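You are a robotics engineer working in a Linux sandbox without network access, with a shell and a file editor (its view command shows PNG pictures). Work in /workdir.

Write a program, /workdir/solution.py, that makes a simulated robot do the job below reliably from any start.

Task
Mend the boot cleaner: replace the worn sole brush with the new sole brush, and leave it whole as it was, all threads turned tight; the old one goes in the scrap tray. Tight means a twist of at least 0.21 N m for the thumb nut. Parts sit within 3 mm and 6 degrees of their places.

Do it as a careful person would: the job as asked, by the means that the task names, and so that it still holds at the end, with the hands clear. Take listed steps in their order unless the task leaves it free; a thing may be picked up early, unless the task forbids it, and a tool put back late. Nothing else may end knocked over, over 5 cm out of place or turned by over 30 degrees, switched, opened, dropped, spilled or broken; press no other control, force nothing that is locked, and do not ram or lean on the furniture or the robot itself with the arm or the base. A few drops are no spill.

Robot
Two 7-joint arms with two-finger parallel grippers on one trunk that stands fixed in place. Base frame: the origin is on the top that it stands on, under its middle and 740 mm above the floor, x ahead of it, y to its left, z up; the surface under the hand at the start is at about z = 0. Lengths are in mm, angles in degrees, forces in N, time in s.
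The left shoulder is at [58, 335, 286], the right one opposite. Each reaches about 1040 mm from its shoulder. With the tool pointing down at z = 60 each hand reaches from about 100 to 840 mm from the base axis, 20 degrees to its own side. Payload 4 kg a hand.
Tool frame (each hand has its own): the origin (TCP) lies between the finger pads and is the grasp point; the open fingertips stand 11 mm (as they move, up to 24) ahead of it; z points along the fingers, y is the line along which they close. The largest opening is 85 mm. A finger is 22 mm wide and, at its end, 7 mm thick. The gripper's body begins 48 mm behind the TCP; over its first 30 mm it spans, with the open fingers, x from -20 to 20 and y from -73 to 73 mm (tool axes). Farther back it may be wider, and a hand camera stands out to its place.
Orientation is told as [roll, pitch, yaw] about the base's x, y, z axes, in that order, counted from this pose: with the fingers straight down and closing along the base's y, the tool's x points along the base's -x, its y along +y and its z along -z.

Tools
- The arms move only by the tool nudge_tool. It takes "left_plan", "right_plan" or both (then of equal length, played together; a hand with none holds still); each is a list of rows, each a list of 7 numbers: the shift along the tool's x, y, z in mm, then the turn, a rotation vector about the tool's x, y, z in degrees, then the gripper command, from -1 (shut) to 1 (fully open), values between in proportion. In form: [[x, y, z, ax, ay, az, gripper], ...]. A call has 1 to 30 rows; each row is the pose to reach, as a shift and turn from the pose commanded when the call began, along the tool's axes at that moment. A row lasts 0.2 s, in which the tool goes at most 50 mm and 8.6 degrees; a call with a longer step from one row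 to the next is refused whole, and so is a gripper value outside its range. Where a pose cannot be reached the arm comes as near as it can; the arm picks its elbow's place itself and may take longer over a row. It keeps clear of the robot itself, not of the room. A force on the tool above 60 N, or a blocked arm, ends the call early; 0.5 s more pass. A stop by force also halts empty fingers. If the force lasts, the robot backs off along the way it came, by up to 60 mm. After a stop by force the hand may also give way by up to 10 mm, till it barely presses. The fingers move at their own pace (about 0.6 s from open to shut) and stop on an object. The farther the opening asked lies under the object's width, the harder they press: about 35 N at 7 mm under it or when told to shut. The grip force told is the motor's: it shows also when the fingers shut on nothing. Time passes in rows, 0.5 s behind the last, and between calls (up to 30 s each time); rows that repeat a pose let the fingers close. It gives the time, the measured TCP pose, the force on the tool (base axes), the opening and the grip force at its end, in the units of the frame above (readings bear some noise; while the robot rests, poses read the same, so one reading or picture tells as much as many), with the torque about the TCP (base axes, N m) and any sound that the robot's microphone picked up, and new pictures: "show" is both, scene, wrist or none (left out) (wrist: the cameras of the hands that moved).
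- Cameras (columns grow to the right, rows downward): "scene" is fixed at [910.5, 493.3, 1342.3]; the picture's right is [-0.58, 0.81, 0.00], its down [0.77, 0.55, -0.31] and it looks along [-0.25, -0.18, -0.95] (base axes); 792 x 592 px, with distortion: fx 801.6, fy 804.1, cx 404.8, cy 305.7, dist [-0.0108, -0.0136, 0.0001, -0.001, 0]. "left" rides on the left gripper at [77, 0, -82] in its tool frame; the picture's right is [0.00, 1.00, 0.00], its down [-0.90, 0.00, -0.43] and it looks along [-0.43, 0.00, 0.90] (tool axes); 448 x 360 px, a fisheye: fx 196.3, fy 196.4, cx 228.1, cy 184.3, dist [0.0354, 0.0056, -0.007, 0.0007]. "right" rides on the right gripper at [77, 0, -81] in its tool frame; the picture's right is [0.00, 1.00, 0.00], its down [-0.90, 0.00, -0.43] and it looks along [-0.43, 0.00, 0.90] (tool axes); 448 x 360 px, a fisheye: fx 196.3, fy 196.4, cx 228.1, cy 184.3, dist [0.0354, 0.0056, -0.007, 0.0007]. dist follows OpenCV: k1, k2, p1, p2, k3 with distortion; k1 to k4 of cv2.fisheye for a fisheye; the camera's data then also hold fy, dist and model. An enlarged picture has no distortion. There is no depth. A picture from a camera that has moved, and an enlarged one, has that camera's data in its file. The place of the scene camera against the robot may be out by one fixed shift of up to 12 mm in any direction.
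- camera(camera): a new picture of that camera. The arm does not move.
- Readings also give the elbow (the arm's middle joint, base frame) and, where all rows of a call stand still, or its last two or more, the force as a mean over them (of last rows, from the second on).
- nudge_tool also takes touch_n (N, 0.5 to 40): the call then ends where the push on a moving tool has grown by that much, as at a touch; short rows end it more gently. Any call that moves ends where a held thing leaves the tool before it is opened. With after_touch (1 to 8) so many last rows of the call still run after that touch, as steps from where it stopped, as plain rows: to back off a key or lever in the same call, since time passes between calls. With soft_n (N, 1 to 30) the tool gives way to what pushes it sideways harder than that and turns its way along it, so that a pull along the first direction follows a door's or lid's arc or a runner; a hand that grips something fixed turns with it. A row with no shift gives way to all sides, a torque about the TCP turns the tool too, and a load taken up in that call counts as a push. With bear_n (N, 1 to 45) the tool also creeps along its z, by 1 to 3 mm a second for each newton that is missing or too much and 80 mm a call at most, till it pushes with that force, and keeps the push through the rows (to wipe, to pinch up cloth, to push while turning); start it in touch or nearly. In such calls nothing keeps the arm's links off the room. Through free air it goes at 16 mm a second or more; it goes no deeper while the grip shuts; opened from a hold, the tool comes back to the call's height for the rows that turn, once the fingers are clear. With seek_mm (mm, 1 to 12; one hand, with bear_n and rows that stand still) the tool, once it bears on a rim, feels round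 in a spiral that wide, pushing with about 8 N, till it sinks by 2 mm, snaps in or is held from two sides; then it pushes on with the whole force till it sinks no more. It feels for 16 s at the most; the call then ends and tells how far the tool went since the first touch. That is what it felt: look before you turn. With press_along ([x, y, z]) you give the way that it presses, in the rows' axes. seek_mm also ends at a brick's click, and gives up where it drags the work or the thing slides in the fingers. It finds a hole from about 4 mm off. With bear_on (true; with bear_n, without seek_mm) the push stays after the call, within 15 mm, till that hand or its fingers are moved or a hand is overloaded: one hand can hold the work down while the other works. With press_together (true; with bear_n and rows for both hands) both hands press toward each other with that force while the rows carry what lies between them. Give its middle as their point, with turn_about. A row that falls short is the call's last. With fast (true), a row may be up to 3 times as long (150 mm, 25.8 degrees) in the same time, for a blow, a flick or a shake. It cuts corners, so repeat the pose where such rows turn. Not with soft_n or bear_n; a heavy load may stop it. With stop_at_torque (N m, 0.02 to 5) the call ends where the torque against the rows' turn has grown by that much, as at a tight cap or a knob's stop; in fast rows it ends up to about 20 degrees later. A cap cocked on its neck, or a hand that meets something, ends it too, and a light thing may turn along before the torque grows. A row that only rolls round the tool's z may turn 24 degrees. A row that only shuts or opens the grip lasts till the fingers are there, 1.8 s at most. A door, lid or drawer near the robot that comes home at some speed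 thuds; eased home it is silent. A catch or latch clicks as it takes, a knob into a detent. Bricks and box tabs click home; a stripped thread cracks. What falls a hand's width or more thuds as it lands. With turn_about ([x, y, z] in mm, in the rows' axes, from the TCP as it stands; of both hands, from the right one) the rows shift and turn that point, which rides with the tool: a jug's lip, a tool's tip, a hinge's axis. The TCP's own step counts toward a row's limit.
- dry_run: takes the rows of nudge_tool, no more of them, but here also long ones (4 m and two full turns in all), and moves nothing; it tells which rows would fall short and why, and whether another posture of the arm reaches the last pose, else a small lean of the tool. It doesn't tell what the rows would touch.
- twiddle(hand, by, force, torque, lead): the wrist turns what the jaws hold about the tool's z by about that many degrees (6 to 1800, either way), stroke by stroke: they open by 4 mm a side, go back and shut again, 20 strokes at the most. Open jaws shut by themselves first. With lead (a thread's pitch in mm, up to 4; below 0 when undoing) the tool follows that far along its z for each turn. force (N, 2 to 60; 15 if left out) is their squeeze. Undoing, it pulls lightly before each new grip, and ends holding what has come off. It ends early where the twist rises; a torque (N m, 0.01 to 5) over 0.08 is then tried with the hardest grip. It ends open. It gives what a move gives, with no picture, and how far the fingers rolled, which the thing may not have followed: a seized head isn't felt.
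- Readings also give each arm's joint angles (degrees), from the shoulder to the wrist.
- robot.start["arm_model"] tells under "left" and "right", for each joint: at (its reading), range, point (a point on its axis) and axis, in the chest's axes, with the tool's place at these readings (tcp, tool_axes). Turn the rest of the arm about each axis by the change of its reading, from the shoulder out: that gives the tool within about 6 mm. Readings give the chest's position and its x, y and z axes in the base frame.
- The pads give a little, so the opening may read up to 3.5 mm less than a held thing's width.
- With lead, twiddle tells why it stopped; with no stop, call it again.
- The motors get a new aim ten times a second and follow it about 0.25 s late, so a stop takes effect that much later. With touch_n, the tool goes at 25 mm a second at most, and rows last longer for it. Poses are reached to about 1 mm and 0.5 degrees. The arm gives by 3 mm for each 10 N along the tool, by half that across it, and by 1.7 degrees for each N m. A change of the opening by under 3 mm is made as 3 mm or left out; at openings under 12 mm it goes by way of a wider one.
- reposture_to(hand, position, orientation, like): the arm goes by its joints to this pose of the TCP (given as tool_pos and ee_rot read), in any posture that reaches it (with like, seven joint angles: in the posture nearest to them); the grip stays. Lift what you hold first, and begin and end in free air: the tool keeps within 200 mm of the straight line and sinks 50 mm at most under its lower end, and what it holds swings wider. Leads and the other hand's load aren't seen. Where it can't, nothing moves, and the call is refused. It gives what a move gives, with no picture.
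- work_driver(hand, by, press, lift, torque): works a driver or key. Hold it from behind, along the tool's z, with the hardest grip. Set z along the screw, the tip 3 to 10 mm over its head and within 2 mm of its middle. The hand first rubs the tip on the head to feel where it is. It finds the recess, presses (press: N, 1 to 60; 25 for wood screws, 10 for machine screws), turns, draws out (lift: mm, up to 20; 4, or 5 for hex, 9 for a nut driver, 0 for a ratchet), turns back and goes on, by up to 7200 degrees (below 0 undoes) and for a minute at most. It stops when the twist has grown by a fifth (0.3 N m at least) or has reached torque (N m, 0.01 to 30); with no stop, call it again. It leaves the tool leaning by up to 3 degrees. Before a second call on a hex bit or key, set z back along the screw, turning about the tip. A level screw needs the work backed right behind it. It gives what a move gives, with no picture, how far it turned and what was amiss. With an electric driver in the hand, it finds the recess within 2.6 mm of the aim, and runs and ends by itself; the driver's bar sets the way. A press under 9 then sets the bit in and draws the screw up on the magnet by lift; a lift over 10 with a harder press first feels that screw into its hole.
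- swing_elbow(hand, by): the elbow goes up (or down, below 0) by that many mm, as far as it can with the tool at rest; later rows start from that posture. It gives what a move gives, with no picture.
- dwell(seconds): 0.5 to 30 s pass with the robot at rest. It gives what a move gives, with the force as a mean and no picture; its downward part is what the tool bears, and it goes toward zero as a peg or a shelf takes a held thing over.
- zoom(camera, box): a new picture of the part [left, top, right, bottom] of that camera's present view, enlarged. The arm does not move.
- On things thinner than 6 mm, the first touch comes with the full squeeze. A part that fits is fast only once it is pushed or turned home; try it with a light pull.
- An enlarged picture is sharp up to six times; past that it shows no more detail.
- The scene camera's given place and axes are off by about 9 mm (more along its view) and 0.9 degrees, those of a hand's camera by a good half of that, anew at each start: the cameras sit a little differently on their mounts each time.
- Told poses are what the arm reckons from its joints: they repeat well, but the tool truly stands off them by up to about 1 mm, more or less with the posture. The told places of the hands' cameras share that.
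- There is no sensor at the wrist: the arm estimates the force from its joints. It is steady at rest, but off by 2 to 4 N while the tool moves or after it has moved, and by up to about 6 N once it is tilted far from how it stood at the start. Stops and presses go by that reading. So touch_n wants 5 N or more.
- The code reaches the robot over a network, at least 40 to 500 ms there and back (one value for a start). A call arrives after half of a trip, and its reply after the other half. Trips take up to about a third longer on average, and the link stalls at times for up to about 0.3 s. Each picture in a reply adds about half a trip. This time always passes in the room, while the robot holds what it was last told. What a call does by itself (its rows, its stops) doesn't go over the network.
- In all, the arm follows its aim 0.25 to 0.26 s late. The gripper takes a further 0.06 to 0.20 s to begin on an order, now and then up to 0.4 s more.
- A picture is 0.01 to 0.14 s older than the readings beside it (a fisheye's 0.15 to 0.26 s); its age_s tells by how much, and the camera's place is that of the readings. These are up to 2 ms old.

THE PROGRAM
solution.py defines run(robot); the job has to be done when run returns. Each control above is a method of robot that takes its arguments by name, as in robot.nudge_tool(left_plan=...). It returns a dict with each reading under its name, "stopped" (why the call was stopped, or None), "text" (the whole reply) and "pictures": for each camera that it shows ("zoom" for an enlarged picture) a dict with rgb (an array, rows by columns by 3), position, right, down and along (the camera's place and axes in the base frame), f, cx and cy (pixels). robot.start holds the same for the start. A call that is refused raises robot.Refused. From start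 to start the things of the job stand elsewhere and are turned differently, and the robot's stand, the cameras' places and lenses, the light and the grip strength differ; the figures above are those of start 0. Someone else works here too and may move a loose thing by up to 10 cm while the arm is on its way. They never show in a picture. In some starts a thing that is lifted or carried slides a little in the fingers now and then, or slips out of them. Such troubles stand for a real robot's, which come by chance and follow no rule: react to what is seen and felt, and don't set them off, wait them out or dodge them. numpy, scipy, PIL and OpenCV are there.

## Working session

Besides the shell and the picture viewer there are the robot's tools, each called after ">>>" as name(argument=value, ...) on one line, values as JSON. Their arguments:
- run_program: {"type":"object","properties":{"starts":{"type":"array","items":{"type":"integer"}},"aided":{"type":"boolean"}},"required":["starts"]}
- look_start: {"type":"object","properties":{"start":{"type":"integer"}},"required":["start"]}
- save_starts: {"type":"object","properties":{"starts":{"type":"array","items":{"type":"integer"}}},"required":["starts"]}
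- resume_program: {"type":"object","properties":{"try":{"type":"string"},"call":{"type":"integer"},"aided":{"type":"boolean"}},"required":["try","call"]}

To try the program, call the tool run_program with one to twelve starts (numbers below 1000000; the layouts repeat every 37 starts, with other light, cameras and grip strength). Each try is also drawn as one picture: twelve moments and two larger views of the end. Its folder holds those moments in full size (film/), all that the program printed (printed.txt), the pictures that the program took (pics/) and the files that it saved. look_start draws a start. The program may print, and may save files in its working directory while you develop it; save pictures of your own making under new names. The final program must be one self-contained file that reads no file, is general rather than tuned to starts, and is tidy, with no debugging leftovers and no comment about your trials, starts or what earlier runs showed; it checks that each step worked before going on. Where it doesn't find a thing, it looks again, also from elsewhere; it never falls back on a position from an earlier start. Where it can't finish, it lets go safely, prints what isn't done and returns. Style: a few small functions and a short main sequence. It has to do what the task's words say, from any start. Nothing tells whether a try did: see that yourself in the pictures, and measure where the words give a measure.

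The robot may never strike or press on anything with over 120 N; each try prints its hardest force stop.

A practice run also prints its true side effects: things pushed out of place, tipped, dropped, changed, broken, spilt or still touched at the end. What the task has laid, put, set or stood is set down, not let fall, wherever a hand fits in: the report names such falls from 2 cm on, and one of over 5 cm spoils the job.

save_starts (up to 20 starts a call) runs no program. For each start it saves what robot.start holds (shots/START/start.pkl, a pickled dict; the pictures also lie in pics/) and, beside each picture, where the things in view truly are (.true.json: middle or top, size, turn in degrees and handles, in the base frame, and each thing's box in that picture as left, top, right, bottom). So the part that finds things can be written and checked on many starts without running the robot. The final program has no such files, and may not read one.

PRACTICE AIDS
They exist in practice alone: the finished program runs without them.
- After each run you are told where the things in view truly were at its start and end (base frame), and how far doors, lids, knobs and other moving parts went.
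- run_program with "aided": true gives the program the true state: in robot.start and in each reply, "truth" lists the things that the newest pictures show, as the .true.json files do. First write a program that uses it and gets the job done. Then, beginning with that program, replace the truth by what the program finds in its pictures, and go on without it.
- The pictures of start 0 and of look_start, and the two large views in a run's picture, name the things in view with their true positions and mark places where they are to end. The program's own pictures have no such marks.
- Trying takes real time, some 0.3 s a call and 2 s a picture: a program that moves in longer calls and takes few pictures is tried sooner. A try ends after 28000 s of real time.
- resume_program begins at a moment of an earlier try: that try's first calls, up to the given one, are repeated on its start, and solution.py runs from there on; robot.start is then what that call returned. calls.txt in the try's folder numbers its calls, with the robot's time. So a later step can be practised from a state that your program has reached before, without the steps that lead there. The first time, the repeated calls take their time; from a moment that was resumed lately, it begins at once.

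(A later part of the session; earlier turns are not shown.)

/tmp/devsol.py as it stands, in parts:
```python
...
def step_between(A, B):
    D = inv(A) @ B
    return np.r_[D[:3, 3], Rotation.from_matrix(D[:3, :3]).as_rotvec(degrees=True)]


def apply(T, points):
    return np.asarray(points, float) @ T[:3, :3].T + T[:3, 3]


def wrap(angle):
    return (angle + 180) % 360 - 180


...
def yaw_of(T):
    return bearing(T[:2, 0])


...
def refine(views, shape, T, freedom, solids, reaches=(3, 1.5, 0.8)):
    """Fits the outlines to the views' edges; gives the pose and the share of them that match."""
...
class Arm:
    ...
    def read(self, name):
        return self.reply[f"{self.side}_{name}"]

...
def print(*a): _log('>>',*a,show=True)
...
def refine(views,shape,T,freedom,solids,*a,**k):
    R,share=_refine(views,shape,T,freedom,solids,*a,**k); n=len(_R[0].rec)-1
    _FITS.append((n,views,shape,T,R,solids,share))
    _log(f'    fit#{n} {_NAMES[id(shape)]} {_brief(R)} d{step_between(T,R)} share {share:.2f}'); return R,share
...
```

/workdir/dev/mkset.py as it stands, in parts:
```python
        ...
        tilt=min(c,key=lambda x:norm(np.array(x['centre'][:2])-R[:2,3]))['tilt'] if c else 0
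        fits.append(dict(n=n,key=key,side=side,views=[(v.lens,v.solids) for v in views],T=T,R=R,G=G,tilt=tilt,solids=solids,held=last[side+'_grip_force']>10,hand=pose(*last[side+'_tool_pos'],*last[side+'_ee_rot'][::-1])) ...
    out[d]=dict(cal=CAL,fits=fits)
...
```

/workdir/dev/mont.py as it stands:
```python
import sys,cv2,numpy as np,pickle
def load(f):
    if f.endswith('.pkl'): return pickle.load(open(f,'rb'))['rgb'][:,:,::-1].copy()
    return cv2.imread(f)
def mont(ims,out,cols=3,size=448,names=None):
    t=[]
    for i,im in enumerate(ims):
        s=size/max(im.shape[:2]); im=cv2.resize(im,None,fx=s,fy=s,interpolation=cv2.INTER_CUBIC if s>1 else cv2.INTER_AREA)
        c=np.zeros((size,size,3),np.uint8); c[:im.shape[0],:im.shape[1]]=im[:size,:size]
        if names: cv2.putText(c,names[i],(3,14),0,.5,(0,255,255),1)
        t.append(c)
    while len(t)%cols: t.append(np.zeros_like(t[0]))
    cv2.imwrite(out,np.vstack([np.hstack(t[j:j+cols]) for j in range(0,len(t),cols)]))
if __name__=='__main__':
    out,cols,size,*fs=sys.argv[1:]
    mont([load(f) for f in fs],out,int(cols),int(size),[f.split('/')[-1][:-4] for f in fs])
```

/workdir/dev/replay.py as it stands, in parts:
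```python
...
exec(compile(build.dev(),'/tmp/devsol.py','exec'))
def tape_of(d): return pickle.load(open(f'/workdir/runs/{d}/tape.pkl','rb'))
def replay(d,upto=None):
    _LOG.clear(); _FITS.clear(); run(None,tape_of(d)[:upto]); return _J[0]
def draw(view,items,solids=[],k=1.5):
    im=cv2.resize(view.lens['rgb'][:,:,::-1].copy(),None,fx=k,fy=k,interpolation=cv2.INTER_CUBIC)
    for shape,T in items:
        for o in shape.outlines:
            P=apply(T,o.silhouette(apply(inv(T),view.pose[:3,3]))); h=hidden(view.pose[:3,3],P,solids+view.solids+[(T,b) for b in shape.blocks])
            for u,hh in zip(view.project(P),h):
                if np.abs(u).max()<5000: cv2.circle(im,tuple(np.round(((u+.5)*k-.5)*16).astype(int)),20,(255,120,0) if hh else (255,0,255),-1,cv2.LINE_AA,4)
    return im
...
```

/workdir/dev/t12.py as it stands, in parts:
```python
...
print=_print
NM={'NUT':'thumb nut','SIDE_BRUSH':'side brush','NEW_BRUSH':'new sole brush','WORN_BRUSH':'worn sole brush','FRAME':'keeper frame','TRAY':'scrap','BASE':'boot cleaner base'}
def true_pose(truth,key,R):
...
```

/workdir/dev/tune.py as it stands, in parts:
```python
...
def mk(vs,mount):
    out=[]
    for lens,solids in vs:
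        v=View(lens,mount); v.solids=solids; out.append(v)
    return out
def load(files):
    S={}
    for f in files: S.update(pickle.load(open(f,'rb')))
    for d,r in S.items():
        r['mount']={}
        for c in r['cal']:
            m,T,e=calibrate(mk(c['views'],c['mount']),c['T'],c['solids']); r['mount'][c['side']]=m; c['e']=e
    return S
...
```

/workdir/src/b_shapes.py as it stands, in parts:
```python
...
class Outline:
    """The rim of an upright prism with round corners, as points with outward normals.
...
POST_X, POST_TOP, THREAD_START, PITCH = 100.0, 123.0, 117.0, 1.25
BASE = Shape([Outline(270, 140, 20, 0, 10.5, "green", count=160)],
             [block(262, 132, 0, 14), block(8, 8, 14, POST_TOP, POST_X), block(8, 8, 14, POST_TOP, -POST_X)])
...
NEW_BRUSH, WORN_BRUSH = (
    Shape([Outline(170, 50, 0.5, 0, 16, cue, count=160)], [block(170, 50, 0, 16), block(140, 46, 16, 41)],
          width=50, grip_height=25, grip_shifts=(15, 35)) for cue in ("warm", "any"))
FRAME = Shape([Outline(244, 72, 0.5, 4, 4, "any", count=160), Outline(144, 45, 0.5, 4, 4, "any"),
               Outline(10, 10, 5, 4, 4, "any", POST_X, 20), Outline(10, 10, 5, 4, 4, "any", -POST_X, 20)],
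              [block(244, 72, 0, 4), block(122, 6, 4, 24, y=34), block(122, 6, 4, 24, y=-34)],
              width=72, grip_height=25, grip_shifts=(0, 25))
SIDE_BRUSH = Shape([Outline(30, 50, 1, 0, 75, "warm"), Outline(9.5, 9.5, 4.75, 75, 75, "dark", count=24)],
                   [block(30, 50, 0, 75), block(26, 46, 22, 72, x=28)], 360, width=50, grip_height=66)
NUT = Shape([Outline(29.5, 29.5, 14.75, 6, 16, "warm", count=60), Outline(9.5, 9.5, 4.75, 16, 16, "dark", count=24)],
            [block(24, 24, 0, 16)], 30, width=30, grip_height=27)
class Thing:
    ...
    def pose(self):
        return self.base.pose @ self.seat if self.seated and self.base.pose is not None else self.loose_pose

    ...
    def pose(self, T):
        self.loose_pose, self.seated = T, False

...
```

```bash
cd /workdir; python3 - <<'E'
import pickle,numpy as np
np.set_printoptions(precision=0,suppress=True,linewidth=200)
t=pickle.load(open('/workdir/runs/010_start2/tape.pkl','rb'))
for n,(nm,kw,r) in enumerate(t[:62]):
    if 'time' in r and (n<32 or n>46): print(n,nm[:5],np.array(r['left_tool_pos']),round(r['left_ee_rot'][2]),np.array(r['left_joint angles']),np.array(r['left_elbow']))
import glob
for f in sorted(glob.glob('/workdir/runs/0[01][09]_*/tape.pkl')):
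    t=pickle.load(open(f,'rb')); out=[]
    for s in('left','right'):
        Q=np.array([r[s+'_joint angles'] for _,_,r in t if 'time' in r]); out.append(np.abs(Q).max(0)[[0,2,4]]); out.append(np.abs(Q[-1,[0,2,4]]))
    print(f.split('/')[-2],*out,sum(x[0]=='swing_elbow' for x in t))
E
```

```text
0 start [364. 282. 376.] 0 [ -96.  -20.  -76.   93.  -19.   91. -160.] [ 66. 181. 679.]
1 nudge [364. 282. 376.] 0 [ -96.  -20.  -76.   93.  -19.   91. -160.] [ 66. 180. 679.]
2 nudge [364. 282. 376.] 0 [ -96.  -20.  -76.   93.  -19.   91. -160.] [ 66. 180. 679.]
3 nudge [364. 282. 376.] 0 [ -96.  -20.  -76.   93.  -19.   91. -160.] [ 66. 180. 679.]
4 nudge [462. 207. 386.] -143 [-132.  -20. -128.   74.  -16.   94.  -36.] [149. 208. 679.]
5 nudge [551.  92. 397.] 60 [-145.  -37. -147.   40.  -20.  106.  106.] [259. 169. 621.]
6 nudge [561.  74. 400.] 38 [-147.  -40. -151.   33.  -20.  110.  125.] [279. 166. 606.]
8 nudge [561.  73. 400.] 153 [-142.  -43. -130.   32.  -34.  113.   15.] [279. 139. 591.]
10 nudge [561.  74. 400.] -92 [-139.  -45. -116.   33.  -45.  115.  -96.] [279. 121. 578.]
12 nudge [537.  20. 380.] -94 [-132.  -46. -118.   36.  -43.  112.  -99.] [255.  94. 576.]
14 nudge [490.  64. 220.] -94 [-116.  -45. -113.   80.  -41.   82.  -83.] [180.  54. 580.]
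15 swing [491.  64. 220.] -94 [-146.  -31. -171.   81.   -5.   68. -110.] [229. 193. 646.]
17 nudge [516.  17. 220.] 151 [-132.  -39. -150.   70.  -19.   76.   11.] [229. 119. 609.]
19 nudge [597. 100. 220.] 36 [-145.  -44. -148.   61.  -22.   80.  137.] [291. 144. 585.]
21 nudge [630. 112. 209.] 159 [-141.  -54. -125.   54.  -41.   88.   23.] [316. 102. 531.]
22 swing [630. 113. 209.] 159 [-156.  -46. -168.   55.   -9.   80.    7.] [331. 191. 576.]
24 nudge [630. 113. 159.] 33 [-147.  -51. -147.   60.  -26.   76.  144.] [327. 138. 549.]
25 nudge [630. 113. 136.] 33 [-147.  -52. -147.   62.  -27.   73.  144.] [331. 133. 541.]
26 nudge [630. 115. 137.] -75 [-134.  -69.  -98.   61.  -68.   94.  -91.] [326.  38. 431.]
27 nudge [630. 113. 137.] 33 [-143.  -55. -136.   62.  -36.   76.  149.] [325. 108. 526.]
28 nudge [630. 114. 138.] -74 [-134.  -69.  -98.   61.  -68.   94.  -91.] [326.  38. 433.]
29 nudge [629. 113. 137.] 33 [-143.  -54. -138.   62.  -34.   75.  148.] [325. 112. 530.]
30 nudge [630. 114. 139.] -74 [-134.  -69.  -97.   61.  -68.   94.  -91.] [325.  37. 430.]
31 nudge [630. 113. 139.] 33 [-144.  -54. -139.   62.  -33.   75.  148.] [327. 117. 532.]
47 nudge [630. 113. 175.] 33 [-144.  -52. -138.   59.  -32.   80.  146.] [320. 121. 543.]
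48 nudge [630. 113. 214.] 150 [-139.  -56. -118.   54.  -47.   92.   35.] [316.  91. 519.]
49 swing [630. 113. 214.] 150 [-154.  -46. -161.   54.  -14.   81.   19.] [327. 178. 574.]
51 nudge [630. 113. 166.] 150 [-149.  -50. -152.   60.  -22.   76.   24.] [329. 150. 556.]
52 nudge [630. 113. 144.] 150 [-147.  -52. -148.   61.  -26.   74.   27.] [330. 137. 545.]
53 nudge [630. 114. 145.] 150 [-147.  -51. -148.   61.  -26.   74.   27.] [330. 137. 546.]
54 nudge [630. 113. 152.] 150 [-146.  -52. -144.   60.  -28.   76.   28.] [327. 131. 543.]
55 nudge [630. 114. 158.] 150 [-146.  -51. -144.   60.  -28.   76.   28.] [326. 132. 545.]
56 nudge [380. 126.  54.] 135 [-129.  -36. -149.  118.  -32.   35.   47.] [204. 125. 624.]
58 nudge [379. 127.  53.] 158 [-126.  -37. -144.  118.  -37.   36.   29.] [197. 111. 618.]
59 nudge [378. 127.  31.] 158 [-128.  -40. -147.  119.  -40.   33.   32.] [213. 104. 606.]
60 nudge [379. 126.  28.] 158 [-128.  -40. -147.  119.  -41.   33.   32.] [214. 102. 605.]
61 nudge [379. 126.  28.] 158 [-128.  -40. -147.  119.  -41.   33.   32.] [215. 102. 604.]
009_start0 [55. 69. 36.] [51. 61. 30.] [37. 26. 15.] [33. 14. 15.] 0
009_start1 [116.  73.  37.] [20. 54. 28.] [43. 85. 25.] [43. 18. 20.] 1
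009_start13 [111.  70.  34.] [16. 54. 28.] [21. 50. 10.] [21.  9. 10.] 1
009_start14 [25. 18.  6.] [16.  8.  6.] [59. 86. 34.] [58. 38. 26.] 1
009_start17 [98. 61. 45.] [50. 28. 21.] [17.  7.  5.] [11.  5.  5.] 1
009_start18 [32. 66. 18.] [32. 15. 14.] [87. 75. 38.] [87. 26. 17.] 1
009_start2 [157. 171.  44.] [147. 147.  26.] [34. 16. 12.] [26. 12. 11.] 2
009_start22 [72. 89. 37.] [39. 54. 21.] [47. 33. 19.] [40. 17. 19.] 1
009_start4 [24.  9.  7.] [16.  8.  7.] [82. 68. 34.] [82. 26. 17.] 1
009_start7 [81. 79. 40.] [45. 42. 33.] [33. 15. 11.] [25. 12. 11.] 2
009_start8 [93. 37. 26.] [93. 37. 26.] [51. 92. 24.] [50. 21. 24.] 0
009_start9 [22.  8.  7.] [15.  7.  7.] [85. 53. 27.] [84. 38. 26.] 1
010_start0 [55. 67. 44.] [4. 5. 3.] [67. 32. 18.] [15.  7.  6.] 1
010_start1 [116.  74.  46.] [9. 5. 4.] [79. 87. 47.] [64.  0.  0.] 4
010_start18 [71. 68. 27.] [7. 3. 3.] [122.  80.  46.] [102.  12.  12.] 3
010_start2 [175. 176.  69.] [120. 150.  26.] [83. 39. 32.] [45. 13. 11.] 10
010_start37 [54. 68. 38.] [24.  6.  7.] [42. 33. 18.] [39. 17. 18.] 2
010_start9 [22.  8.  7.] [15.  7.  7.] [129.  64.  39.] [58. 13.  7.] 2
```

```bash
cd /workdir; python3 - <<'E'
s=open('src/b_shapes.py').read()
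s=s.replace('Outline(270, 140, 20, 0, 10.5, "green"','Outline(270, 140, 20, 1, 10.8, "green"')
s=s.replace('Outline(170, 50, 0.5, 0, 16, cue','Outline(170.2, 50.2, 0.5, 0, 15.6, cue')
s=s.replace('''Outline(244, 72, 0.5, 4, 4, "any", count=160), Outline(144, 45, 0.5, 4, 4, "any"),
               Outline(10, 10, 5, 4, 4, "any", POST_X, 20), Outline(10, 10, 5, 4, 4, "any", -POST_X, 20)]''','''Outline(244.3, 72.3, 0.5, 4, 4, "any", count=160), Outline(142, 44.6, 0.5, 3, 4, "any"),
               Outline(9, 9, 4.5, 4, 4, "any", POST_X, 20), Outline(9, 9, 4.5, 4, 4, "any", -POST_X, 20)]''')
s=s.replace('Outline(30, 50, 1, 0, 75, "warm"), Outline(9.5, 9.5, 4.75, 75, 75,','Outline(29.5, 49.4, 1, 1, 75, "warm"), Outline(9.8, 9.8, 4.9, 75, 75,')
s=s.replace('Outline(29.5, 29.5, 14.75, 6, 16,','Outline(28.7, 28.7, 14.35, 6, 16,')
open('src/b_shapes.py','w').write(s)
E
python3 dev/tune.py BASE FRAME NEW_BRUSH SIDE_BRUSH NUT
cat > /tmp/t16.py <<'E'
sys_argv=1
exec(open('/workdir/dev/tune.py').read().split("if __name__")[0])
exec('def draw'+open('/workdir/dev/replay.py').read().split('def draw')[1].split('def show_fits')[0])
S=load(['/tmp/set10.pkl']); ims,names=[],[]
for key in sys.argv[1:]:
  for d,r in S.items():
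    k=0
    for f in r['fits']:
        if f['key']!=key or not f['held'] or f['G'] is None or k>1: continue
        k+=1; shape=globals()[key]; views=mk(f['views'],r['mount'][f['side']]); y=1e-3 if shape.round else 2
        G=f['G']
        if shape.round: G=pose(*G[:3,3],yaw_of(f['hand']))
        A,sa=refine(views,shape,G,np.array([4,2,1e-3,1e-3,1e-3,y]),f['solids'])
        L,sl=refine(views,shape,G,np.array([4,2,4,1e-3,1e-3,y]),f['solids'])
        B,sb=refine(views,shape,G,np.array([4,2,4,1e-3,3,y]),f['solids'])
        np.set_printoptions(precision=1)
        print(d[4:],f['n'],key[:5],'tilt',f['tilt'],'yaw',round(wrap(yaw_of(G)-yaw_of(f['hand']))),step_between(G,A)[[0,1,5]],round(sa,2),'level',step_between(A,L)[[0,2]],round(sl,2),'free',step_between(A,B)[[0,1,2,4]],round(sb,2))
        ims.append(draw(views[0],[(shape,B)],f['solids'])); names.append(f'{d[4:]} {f["n"]}')
mont(ims[::2],'/tmp/m.png',6,320,names[::2])
E
python3 /tmp/t16.py FRAME NEW_BRUSH SIDE_BRUSH NUT
```

```text
calib [np.float64(0.18), np.float64(0.26), np.float64(0.21), np.float64(0.26), np.float64(0.14), np.float64(0.23), np.float64(0.16), np.float64(0.15), np.float64(0.19), np.float64(0.18)]
BASE 36 fits, share [0.89 0.95 0.96]
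   outline 0 dlength dwidth dtop dbottom [-0.1  -0.05  0.22  1.39] n 4297 facing 481 mad 0.17 before 0.18
FRAME 34 fits, share [0.61 0.87 0.93]
   outline 0 dlength dwidth dtop dbottom [ 0.18  0.12 -0.16  0.  ] n 2379 facing 0 mad 0.14 before 0.15
   outline 1 dlength dwidth dtop dbottom [-0.31  0.07 -0.05 -0.23] n 2703 facing 248 mad 0.13 before 0.15
   outline 2 dlength dwidth dtop dbottom [ 0.08 -0.02  0.24  0.27] n 645 facing 286 mad 0.16 before 0.17
   outline 3 dlength dwidth dtop dbottom [ 0.36 -0.09 -0.04  1.53] n 666 facing 309 mad 0.24 before 0.27
NEW_BRUSH 14 fits, share [0.55 0.65 0.65]
   outline 0 dlength dwidth dtop dbottom [ 0.1   0.18 -0.29  0.  ] n 372 facing 0 mad 0.06 before 0.06
SIDE_BRUSH 11 fits, share [0.51 0.77 0.88]
   outline 0 dlength dwidth dtop dbottom [ 0.34  0.09 -0.37  0.61] n 546 facing 104 mad 0.11 before 0.12
   outline 1 dlength dwidth dtop dbottom [ 0.74 -0.01 -0.56 -0.08] n 264 facing 130 mad 0.12 before 0.13
NUT 12 fits, share [0.98 0.99 1.  ]
   outline 0 dlength dwidth dtop dbottom [-0.06 -0.06 -0.1  -0.37] n 661 facing 259 mad 0.13 before 0.13
   outline 1 dlength dwidth dtop dbottom [-0.05 -0.05  0.56  0.23] n 288 facing 134 mad 0.08 before 0.32
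start2 146 FRAME tilt 0 yaw -180 [ 1.   0.5 -0.6] 0.87 level [-0.1  0.2] 0.87 free [0.2 0.  0.3 0.4] 0.99
start2 211 FRAME tilt 0 yaw -180 [ 0.1 -0.  -0.3] 0.94 level [0.1 0.5] 0.95 free [ 0.  -0.   0.5 -0. ] 0.94
start0 135 FRAME tilt 0 yaw -1 [-0.7  0.2  1.1] 0.75 level [0.4 1.1] 0.92 free [ 0.5 -0.1  1.1  0.1] 0.91
start0 236 FRAME tilt 0 yaw -1 [-1.   0.3  1.2] 0.9 level [0.2 0.6] 0.93 free [ 0.3 -0.1  0.5  0.1] 0.93
start1 137 FRAME tilt 0 yaw 0 [ 1.  -0.5  0.3] 1.0 level [ 0.  -0.2] 1.0 free [ 0.  -0.  -0.2 -0. ] 1.0
start1 215 FRAME tilt 0 yaw -180 [-0.7 -1.2  0.3] 0.91 level [ 0.3 -0.5] 0.99 free [ 0.1  0.  -0.6 -0.2] 1.0
start9 136 FRAME tilt 0 yaw -179 [ 0.5  0.1 -1.1] 0.78 level [-0.1  0.7] 0.89 free [0.1 0.  0.5 0.3] 0.91
start9 236 FRAME tilt 0 yaw -179 [ 0.3 -0.  -1.1] 0.89 level [0.  0.1] 0.88 free [ 0.2  0.  -0.   0.2] 0.92
start37 136 FRAME tilt 0 yaw 0 [-0.7 -1.8  0.3] 0.96 level [-0.1 -0.4] 0.96 free [-0.1  0.  -0.4  0. ] 0.96
start37 142 FRAME tilt 0 yaw 0 [-0.6 -1.3  0.4] 0.96 level [-0.  -0.2] 0.97 free [-0.   0.  -0.2 -0. ] 0.97
start18 154 FRAME tilt 0 yaw -180 [ 1.8 -0.9 -0.1] 0.84 level [-0.3  1.2] 0.99 free [-0.5 -0.   1.1 -0.3] 0.96
start18 160 FRAME tilt 0 yaw -180 [ 0.8 -0.5 -0.1] 0.93 level [-0.1  0.6] 0.97 free [-0.2  0.   0.6 -0.1] 0.96
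start2 193 NEW_B tilt 0 yaw -180 [-0.8 -0.4 -0.1] 0.65 level [-0.2  0.6] 0.65 free [-0.1 -0.   0.5 -0.1] 0.65
start0 179 NEW_B tilt 0 yaw 180 [-1.4 -1.5 -0.1] 0.7 level [ 0.1 -0.3] 0.7 free [ 0.   0.  -0.2  0.1] 0.7
start0 200 NEW_B tilt 0 yaw 180 [0.6 0.7 0.9] 0.65 level [-0.4  1.3] 0.65 free [-0.3  0.   1.  -0.2] 0.65
start1 187 NEW_B tilt 0 yaw 180 [-0.3 -2.   0.3] 0.55 level [ 0.  -0.1] 0.55 free [ 0.1 -0.  -0.2 -0. ] 0.55
start1 197 NEW_B tilt 1 yaw 180 [-0. -0. -0.] 0.0 level [-0.  0.] 0.0 free [-0. -0.  0.  0.] 0.0
start9 171 NEW_B tilt 0 yaw -179 [ 1.2 -0.3 -1.2] 0.65 level [ 0.  -0.2] 0.65 free [0.  0.  0.1 0.2] 0.65
start9 180 NEW_B tilt 1 yaw -180 [ 1.1  0.4 -1. ] 0.68 level [ 0.  -0.1] 0.68 free [-0.1  0.   0.5  0.4] 0.65
start2 115 SIDE_ tilt 3 yaw 0 [-1.4 -1.3 -0. ] 0.4 level [-1.8  4.3] 0.56 free [-1.3  0.7  2.2  2.4] 0.75
start2 131 SIDE_ tilt 0 yaw 180 [1.3 0.1 0.5] 0.62 level [-0.3 -0.3] 0.64 free [-0.5 -0.  -0.3  0.2] 0.63
start0 107 SIDE_ tilt 0 yaw -180 [0.9 0.3 0.5] 0.99 level [0.1 0.1] 0.99 free [-0.1  0.   0.   0.1] 0.99
start0 121 SIDE_ tilt 0 yaw -1 [-0.6 -0.4  1.1] 0.85 level [-0.1  0.1] 0.85 free [-0.1 -0.   0.   0.1] 0.85
start1 109 SIDE_ tilt 0 yaw 180 [ 0.1 -0.9  0.8] 0.94 level [-1.3 -1. ] 0.99 free [-2.2  0.2 -1.1  0.7] 0.97
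start1 123 SIDE_ tilt 0 yaw 0 [-0.1  0.7  0.3] 0.67 level [ 1.  -0.9] 0.86 free [ 0.9 -0.1 -0.5 -0.5] 0.87
start9 108 SIDE_ tilt 0 yaw 0 [-0.1  0.3 -0.7] 0.88 level [ 0.2 -0.2] 0.87 free [ 0.3  0.   0.1 -0.5] 0.88
start9 122 SIDE_ tilt 0 yaw -180 [ 1.9 -0.2 -0.8] 0.79 level [-0.7 -0.6] 0.79 free [-1.1  0.1 -0.6  0.3] 0.79
start37 108 SIDE_ tilt 0 yaw -180 [0.6 2.3 0.7] 1.0 level [-0.6 -0.5] 1.0 free [-1.1  0.  -0.5  0.5] 1.0
start37 122 SIDE_ tilt 0 yaw -1 [-0.1 -1.7  0.5] 0.91 level [ 0.4 -0.6] 0.89 free [ 0.4  0.2 -0.8  0.2] 0.87
start18 121 SIDE_ tilt 0 yaw -180 [-1.8 -0.4 -0.7] 0.99 level [-0.3 -0.2] 0.99 free [-1.6  0.  -0.3  1.2] 0.99
start18 139 SIDE_ tilt 0 yaw 180 [ 1.  -0.3  0.3] 0.51 level [-0. -0.] 0.51 free [-0.1  0.  -0.1  0. ] 0.5
start2 57 NUT tilt 0 yaw 0 [-1.4  0.2  0. ] 0.99 level [ 0.3 -0.4] 0.99 free [-0.4 -0.   0.2  1.4] 0.99
start2 100 NUT tilt 0 yaw 0 [-1.9  0.4 -0. ] 1.0 level [ 0.2 -0.2] 1.0 free [-0.6 -0.   0.4  1.4] 0.99
start0 52 NUT tilt 0 yaw 0 [ 0.6 -0.4 -0. ] 0.99 level [-1.  1.] 0.99 free [-1.8 -0.2  1.6  2.2] 0.99
start0 93 NUT tilt 0 yaw 0 [ 0.3 -0.4 -0. ] 0.99 level [-0.3  0.4] 0.99 free [-1.1 -0.   1.   1.8] 0.99
start1 54 NUT tilt 0 yaw 0 [-0.6  0.2  0. ] 1.0 level [ 0.6 -0.7] 1.0 free [-0.1  0.  -0.1  1.6] 0.99
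start1 95 NUT tilt 0 yaw 0 [-0.4 -1.  -0. ] 1.0 level [ 0.2 -0.3] 0.99 free [-0.3  0.   0.1  1.4] 1.0
start9 53 NUT tilt 0 yaw 0 [-1.7 -0.1 -0. ] 1.0 level [-0.4  0.4] 1.0 free [-0.9  0.   0.9  1.3] 0.99
start9 94 NUT tilt 0 yaw 0 [-1.3  0.3  0. ] 1.0 level [ 0.1 -0.1] 1.0 free [-0.4  0.   0.3  1.1] 1.0
start37 53 NUT tilt 0 yaw 0 [-0.6 -1.6  0. ] 1.0 level [ 0.9 -1.1] 1.0 free [-0.2  0.  -0.2  1.9] 1.0
start37 94 NUT tilt 0 yaw 0 [-0.7 -1.7 -0. ] 1.0 level [ 0.2 -0.2] 1.0 free [-0.7 -0.   0.5  1.8] 0.99
start18 54 NUT tilt 0 yaw 0 [-1.5 -0.7 -0. ] 1.0 level [-0.3  0.3] 1.0 free [-1.1  0.   1.   2.1] 1.0
start18 94 NUT tilt 0 yaw 0 [-0.8  0.3  0. ] 1.0 level [-0.4  0.5] 1.0 free [-1.3 -0.   1.2  1.9] 0.99
```

View /tmp/m.png

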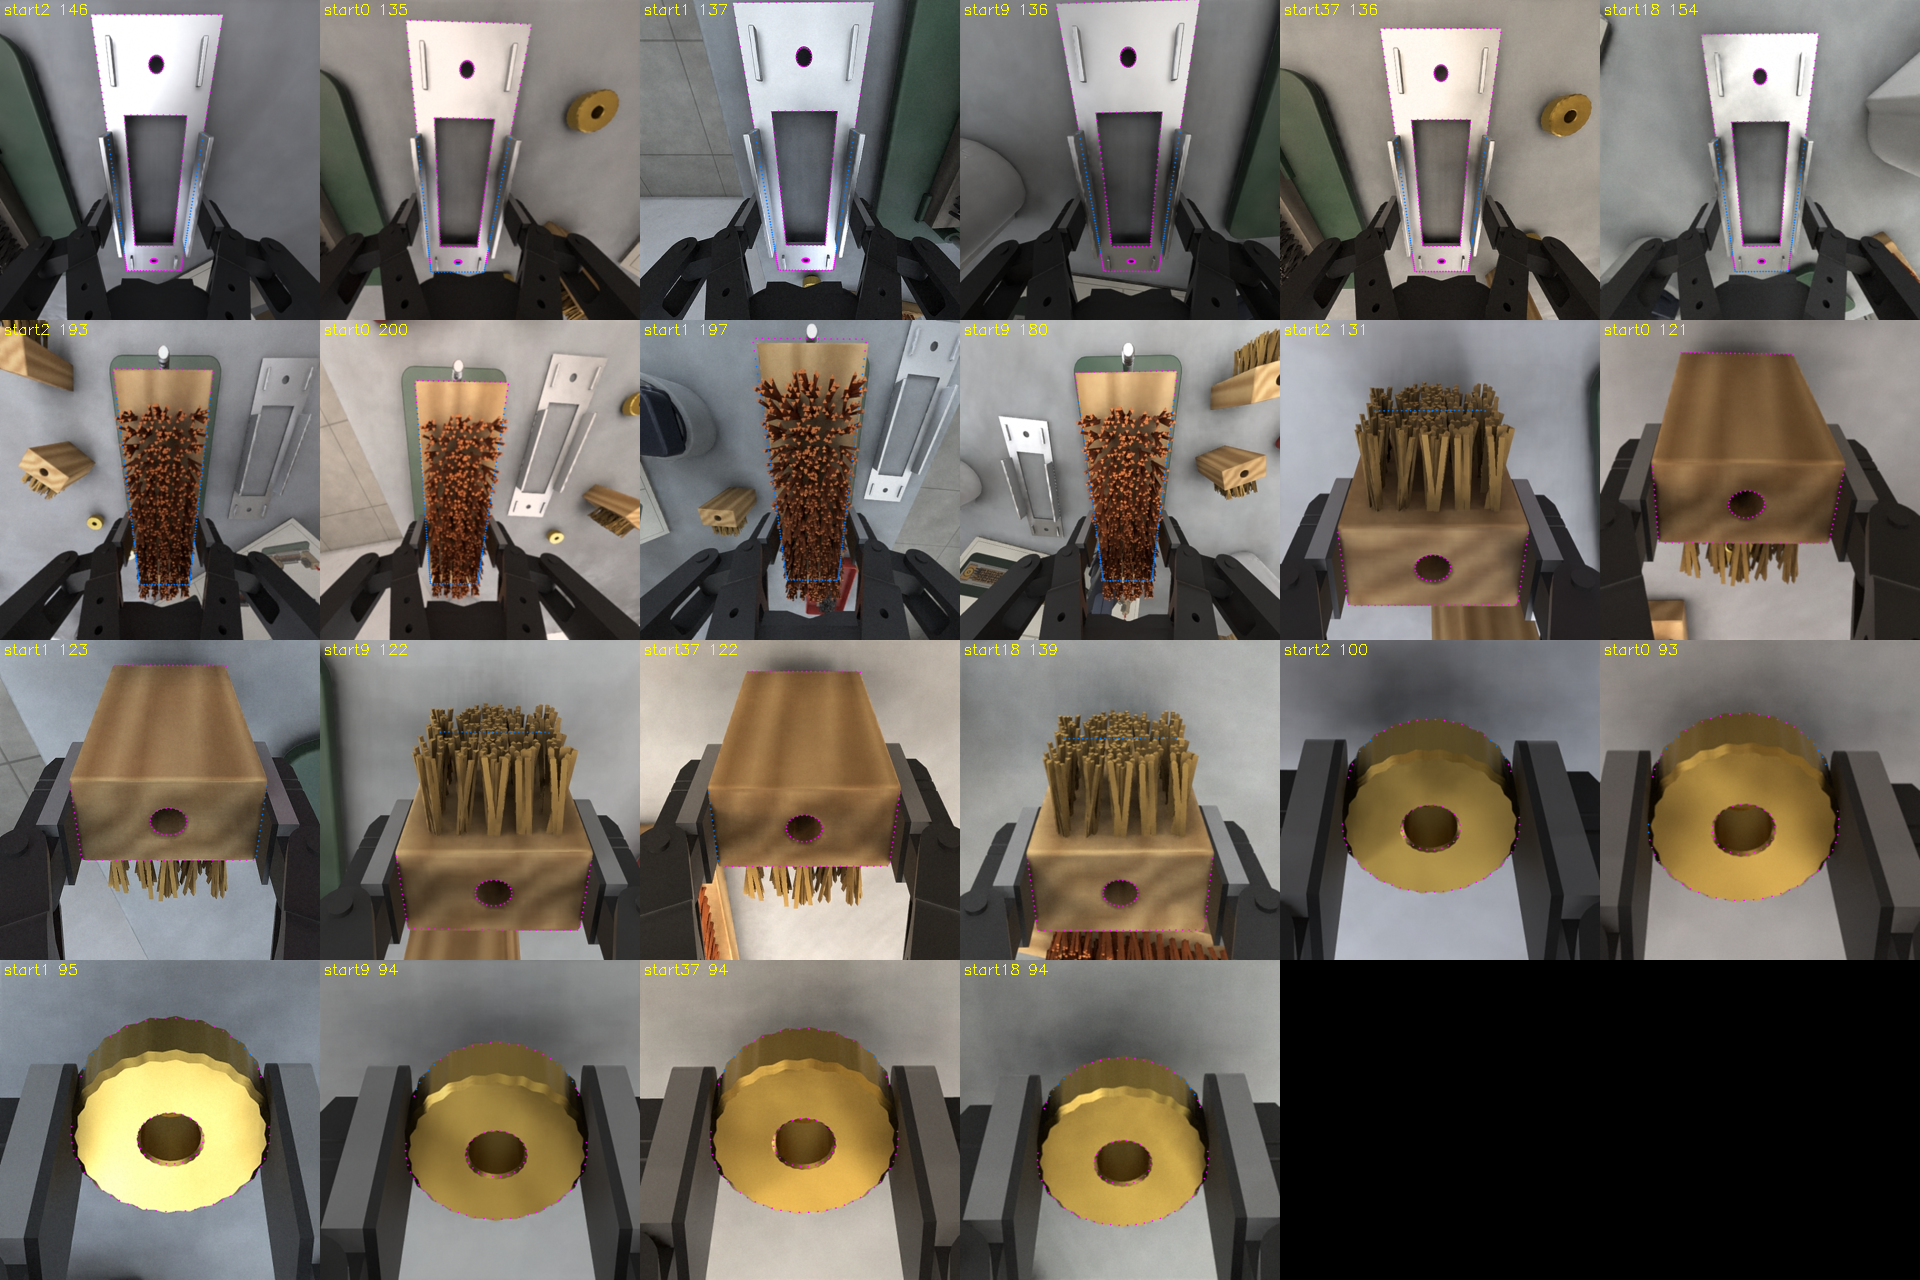

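```bash
cd /workdir; cat > dev/events.py <<'E'
"""events.py runs... : things that moved without being held, slides and losses"""
import pickle,sys,numpy as np
from scipy.spatial.transform import Rotation as Ro
np.set_printoptions(precision=0,suppress=True,linewidth=200)
for d in sys.argv[1:]:
    t=pickle.load(open(f'{d}/tape.pkl','rb')); known={}; prev={}; last=None
    for n,(nm,kw,r) in enumerate(t):
        if 'time' not in r: continue
        hands={s:np.array(r[s+'_tool_pos']) for s in('left','right')}
        grip=lambda q,p:[s for s in hands if q[s+'_grip_force']>10 and np.linalg.norm(np.array(q[s+'_tool_pos'])-p)<60]
        for x in r.get('truth') or []:
            p=np.array(x.get('centre') or x['top']); K=known.setdefault(x['name'],[]); twin=x['name'] in('thumb nut','side brush')
            v=np.r_[p,x.get('tilt',0)]
            same=[y for y in r['truth'] if y['name']==x['name']]
            i=same.index(x) if len(same)==(2 if twin else 1) else (int(np.argmin([np.linalg.norm(k[0]-v) for k in K])) if K else 0)
            while len(K)<=i: K.append((v,r))
            old,q=K[i]; K[i]=(v,r); g0,g1=grip(q,old[:3]),grip(r,p)
            if g0 and g1:
                loc=lambda q,v:np.r_[Ro.from_euler('xyz',q[g0[0]+'_ee_rot'],degrees=True).inv().apply(v[:3]-q[g0[0]+'_tool_pos']),v[3]]
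                if np.linalg.norm(loc(r,v)-loc(q,old))>2.6 and not (x['name']=='thumb nut' and len(kw.get(g0[0]+'_plan',[]))==19): print(d[-11:],n,'slide',x['name'],loc(q,old),loc(r,v),'z',round(p[2]),(r['stopped'] or '')[:60])
            elif np.linalg.norm(v-old)>(8 if x['name']=='thumb nut' and not g0 else 4): print(d[-11:],n,'LOST' if g0 else 'shifted' if g1 else 'MOVED',x['name'],old,v,'t',r['time'],(r['stopped'] or '')[:90])
E
python3 dev/events.py runs/009_* runs/010_* | grep -v "slide keeper.*stopped"
```

```text
/010_start0 132 slide boot cleaner base [ 1. -0.  7.  0.] [ 1.  0. -2.  0.] z 62 
/010_start0 132 slide worn sole brush [  1.  -0. -21.   0.] [  2.   0. -30.   0.] z 34 
/010_start0 146 slide boot cleaner base [-34.   0.  23.   0.] [-34.  -1.  15.   0.] z 62 
/010_start0 154 slide scrap [-37.   0. -29.   0.] [-37.   0. -25.   0.] z 4 stopped in row 7 (left hand): the force on the tool changed 
/010_start0 154 slide scrap tray [-37.   0. -18.   0.] [-37.   0. -14.   0.] z 15 stopped in row 7 (left hand): the force on the tool changed 
/010_start0 221 slide boot cleaner base [-15.  -0.  18.   0.] [-15.  -0.  22.   0.] z 62 stopped in row 6 (left hand): the force on the tool changed 
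/010_start1 134 slide boot cleaner base [-1.  1.  9.  0.] [-0.  1.  0.  0.] z 62 
/010_start1 134 slide worn sole brush [ -1.   1. -19.   0.] [ -0.   1. -28.   0.] z 34 
/010_start1 148 slide boot cleaner base [-36.  -0.  24.   0.] [-36.   1.  16.   0.] z 62 
/010_start1 156 slide scrap [-38.   2. -29.   0.] [-37.   2. -24.   0.] z 4 stopped in row 7 (left hand): the force on the tool changed 
/010_start1 156 slide scrap tray [-38.   2. -18.   0.] [-37.   2. -13.   0.] z 15 stopped in row 7 (left hand): the force on the tool changed 
/010_start1 200 slide boot cleaner base [-17.  -0.  19.   0.] [-17.  -0.  25.   0.] z 62 stopped in row 7 (right hand): the force on the tool changed
010_start18 150 slide boot cleaner base [1. 1. 7. 0.] [1. 1. 0. 0.] z 62 
010_start18 150 slide worn sole brush [  1.   1. -21.   0.] [  1.   1. -28.   0.] z 34 
010_start18 152 slide keeper frame [  0.   0. -13.   0.] [  0.   0. -19.   0.] z 105 
/010_start2 114 slide side brush [ 10.   1. -28.   0.] [  9.   0. -30.   3.] z 51 
/010_start2 143 slide boot cleaner base [-1.  0.  7.  0.] [-1.  1. -0.  0.] z 62 
/010_start2 143 slide worn sole brush [ -1.   0. -21.   0.] [ -1.   1. -28.   0.] z 34 
/010_start2 158 slide boot cleaner base [-36.   1.  23.   0.] [-36.   1.  16.   0.] z 62 
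/010_start2 160 slide worn sole brush [-35.   0.  -5.   0.] [-36.   1.  -8.   4.] z 71 
/010_start2 166 slide worn sole brush [-35.   0.  -7.   3.] [-35.   1.  -5.   0.] z 24 stopped in row 7 (left hand): the force on the tool changed 
/010_start2 166 slide scrap [-32.  -1. -31.   0.] [-32.  -1. -25.   0.] z 4 stopped in row 7 (left hand): the force on the tool changed 
/010_start2 166 slide scrap tray [-32.  -1. -20.   0.] [-32.  -1. -14.   0.] z 15 stopped in row 7 (left hand): the force on the tool changed 
/010_start2 196 slide boot cleaner base [-15.   1.  19.   0.] [-15.   1.  22.   0.] z 62 stopped in row 6 (right hand): the force on the tool changed
010_start37 133 slide boot cleaner base [1. 2. 7. 0.] [ 0.  2. -0.  0.] z 62 
010_start37 133 slide worn sole brush [  1.   2. -21.   0.] [  0.   2. -28.   0.] z 34 
010_start37 135 slide keeper frame [  1.   1. -13.   0.] [  0.   1. -16.   0.] z 24 
/010_start9 133 slide boot cleaner base [-0. -0.  7.  0.] [-0.  0. -1.  0.] z 62 
/010_start9 133 slide worn sole brush [ -0.   0. -21.   0.] [ -0.   0. -29.   0.] z 34 
/010_start9 147 slide boot cleaner base [-15.  -1.  24.   0.] [-15.  -1.  15.   0.] z 62 
/010_start9 153 slide scrap tray [-14.   3. -53.   0.] [-17.   4. -52.   0.] z 15 
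/010_start9 154 slide scrap tray [-17.   4. -52.   0.] [-17.   4. -17.   0.] z 15 
/010_start9 155 slide scrap [-17.   4. -28.   0.] [-16.   4. -25.   0.] z 4 stopped in row 5 (right hand): the force on the tool changed
/010_start9 155 slide scrap tray [-17.   4. -17.   0.] [-16.   4. -14.   0.] z 15 stopped in row 5 (right hand): the force on the tool changed
/010_start9 210 slide boot cleaner base [-14.   0.  18.   0.] [-14.   0.  23.   0.] z 62 stopped in row 6 (right hand): the force on the tool changed
/010_start9 215 MOVED keeper frame [ 95. 180.  12.   0.] [172. 216.  12.   0.] t 575.5 
```

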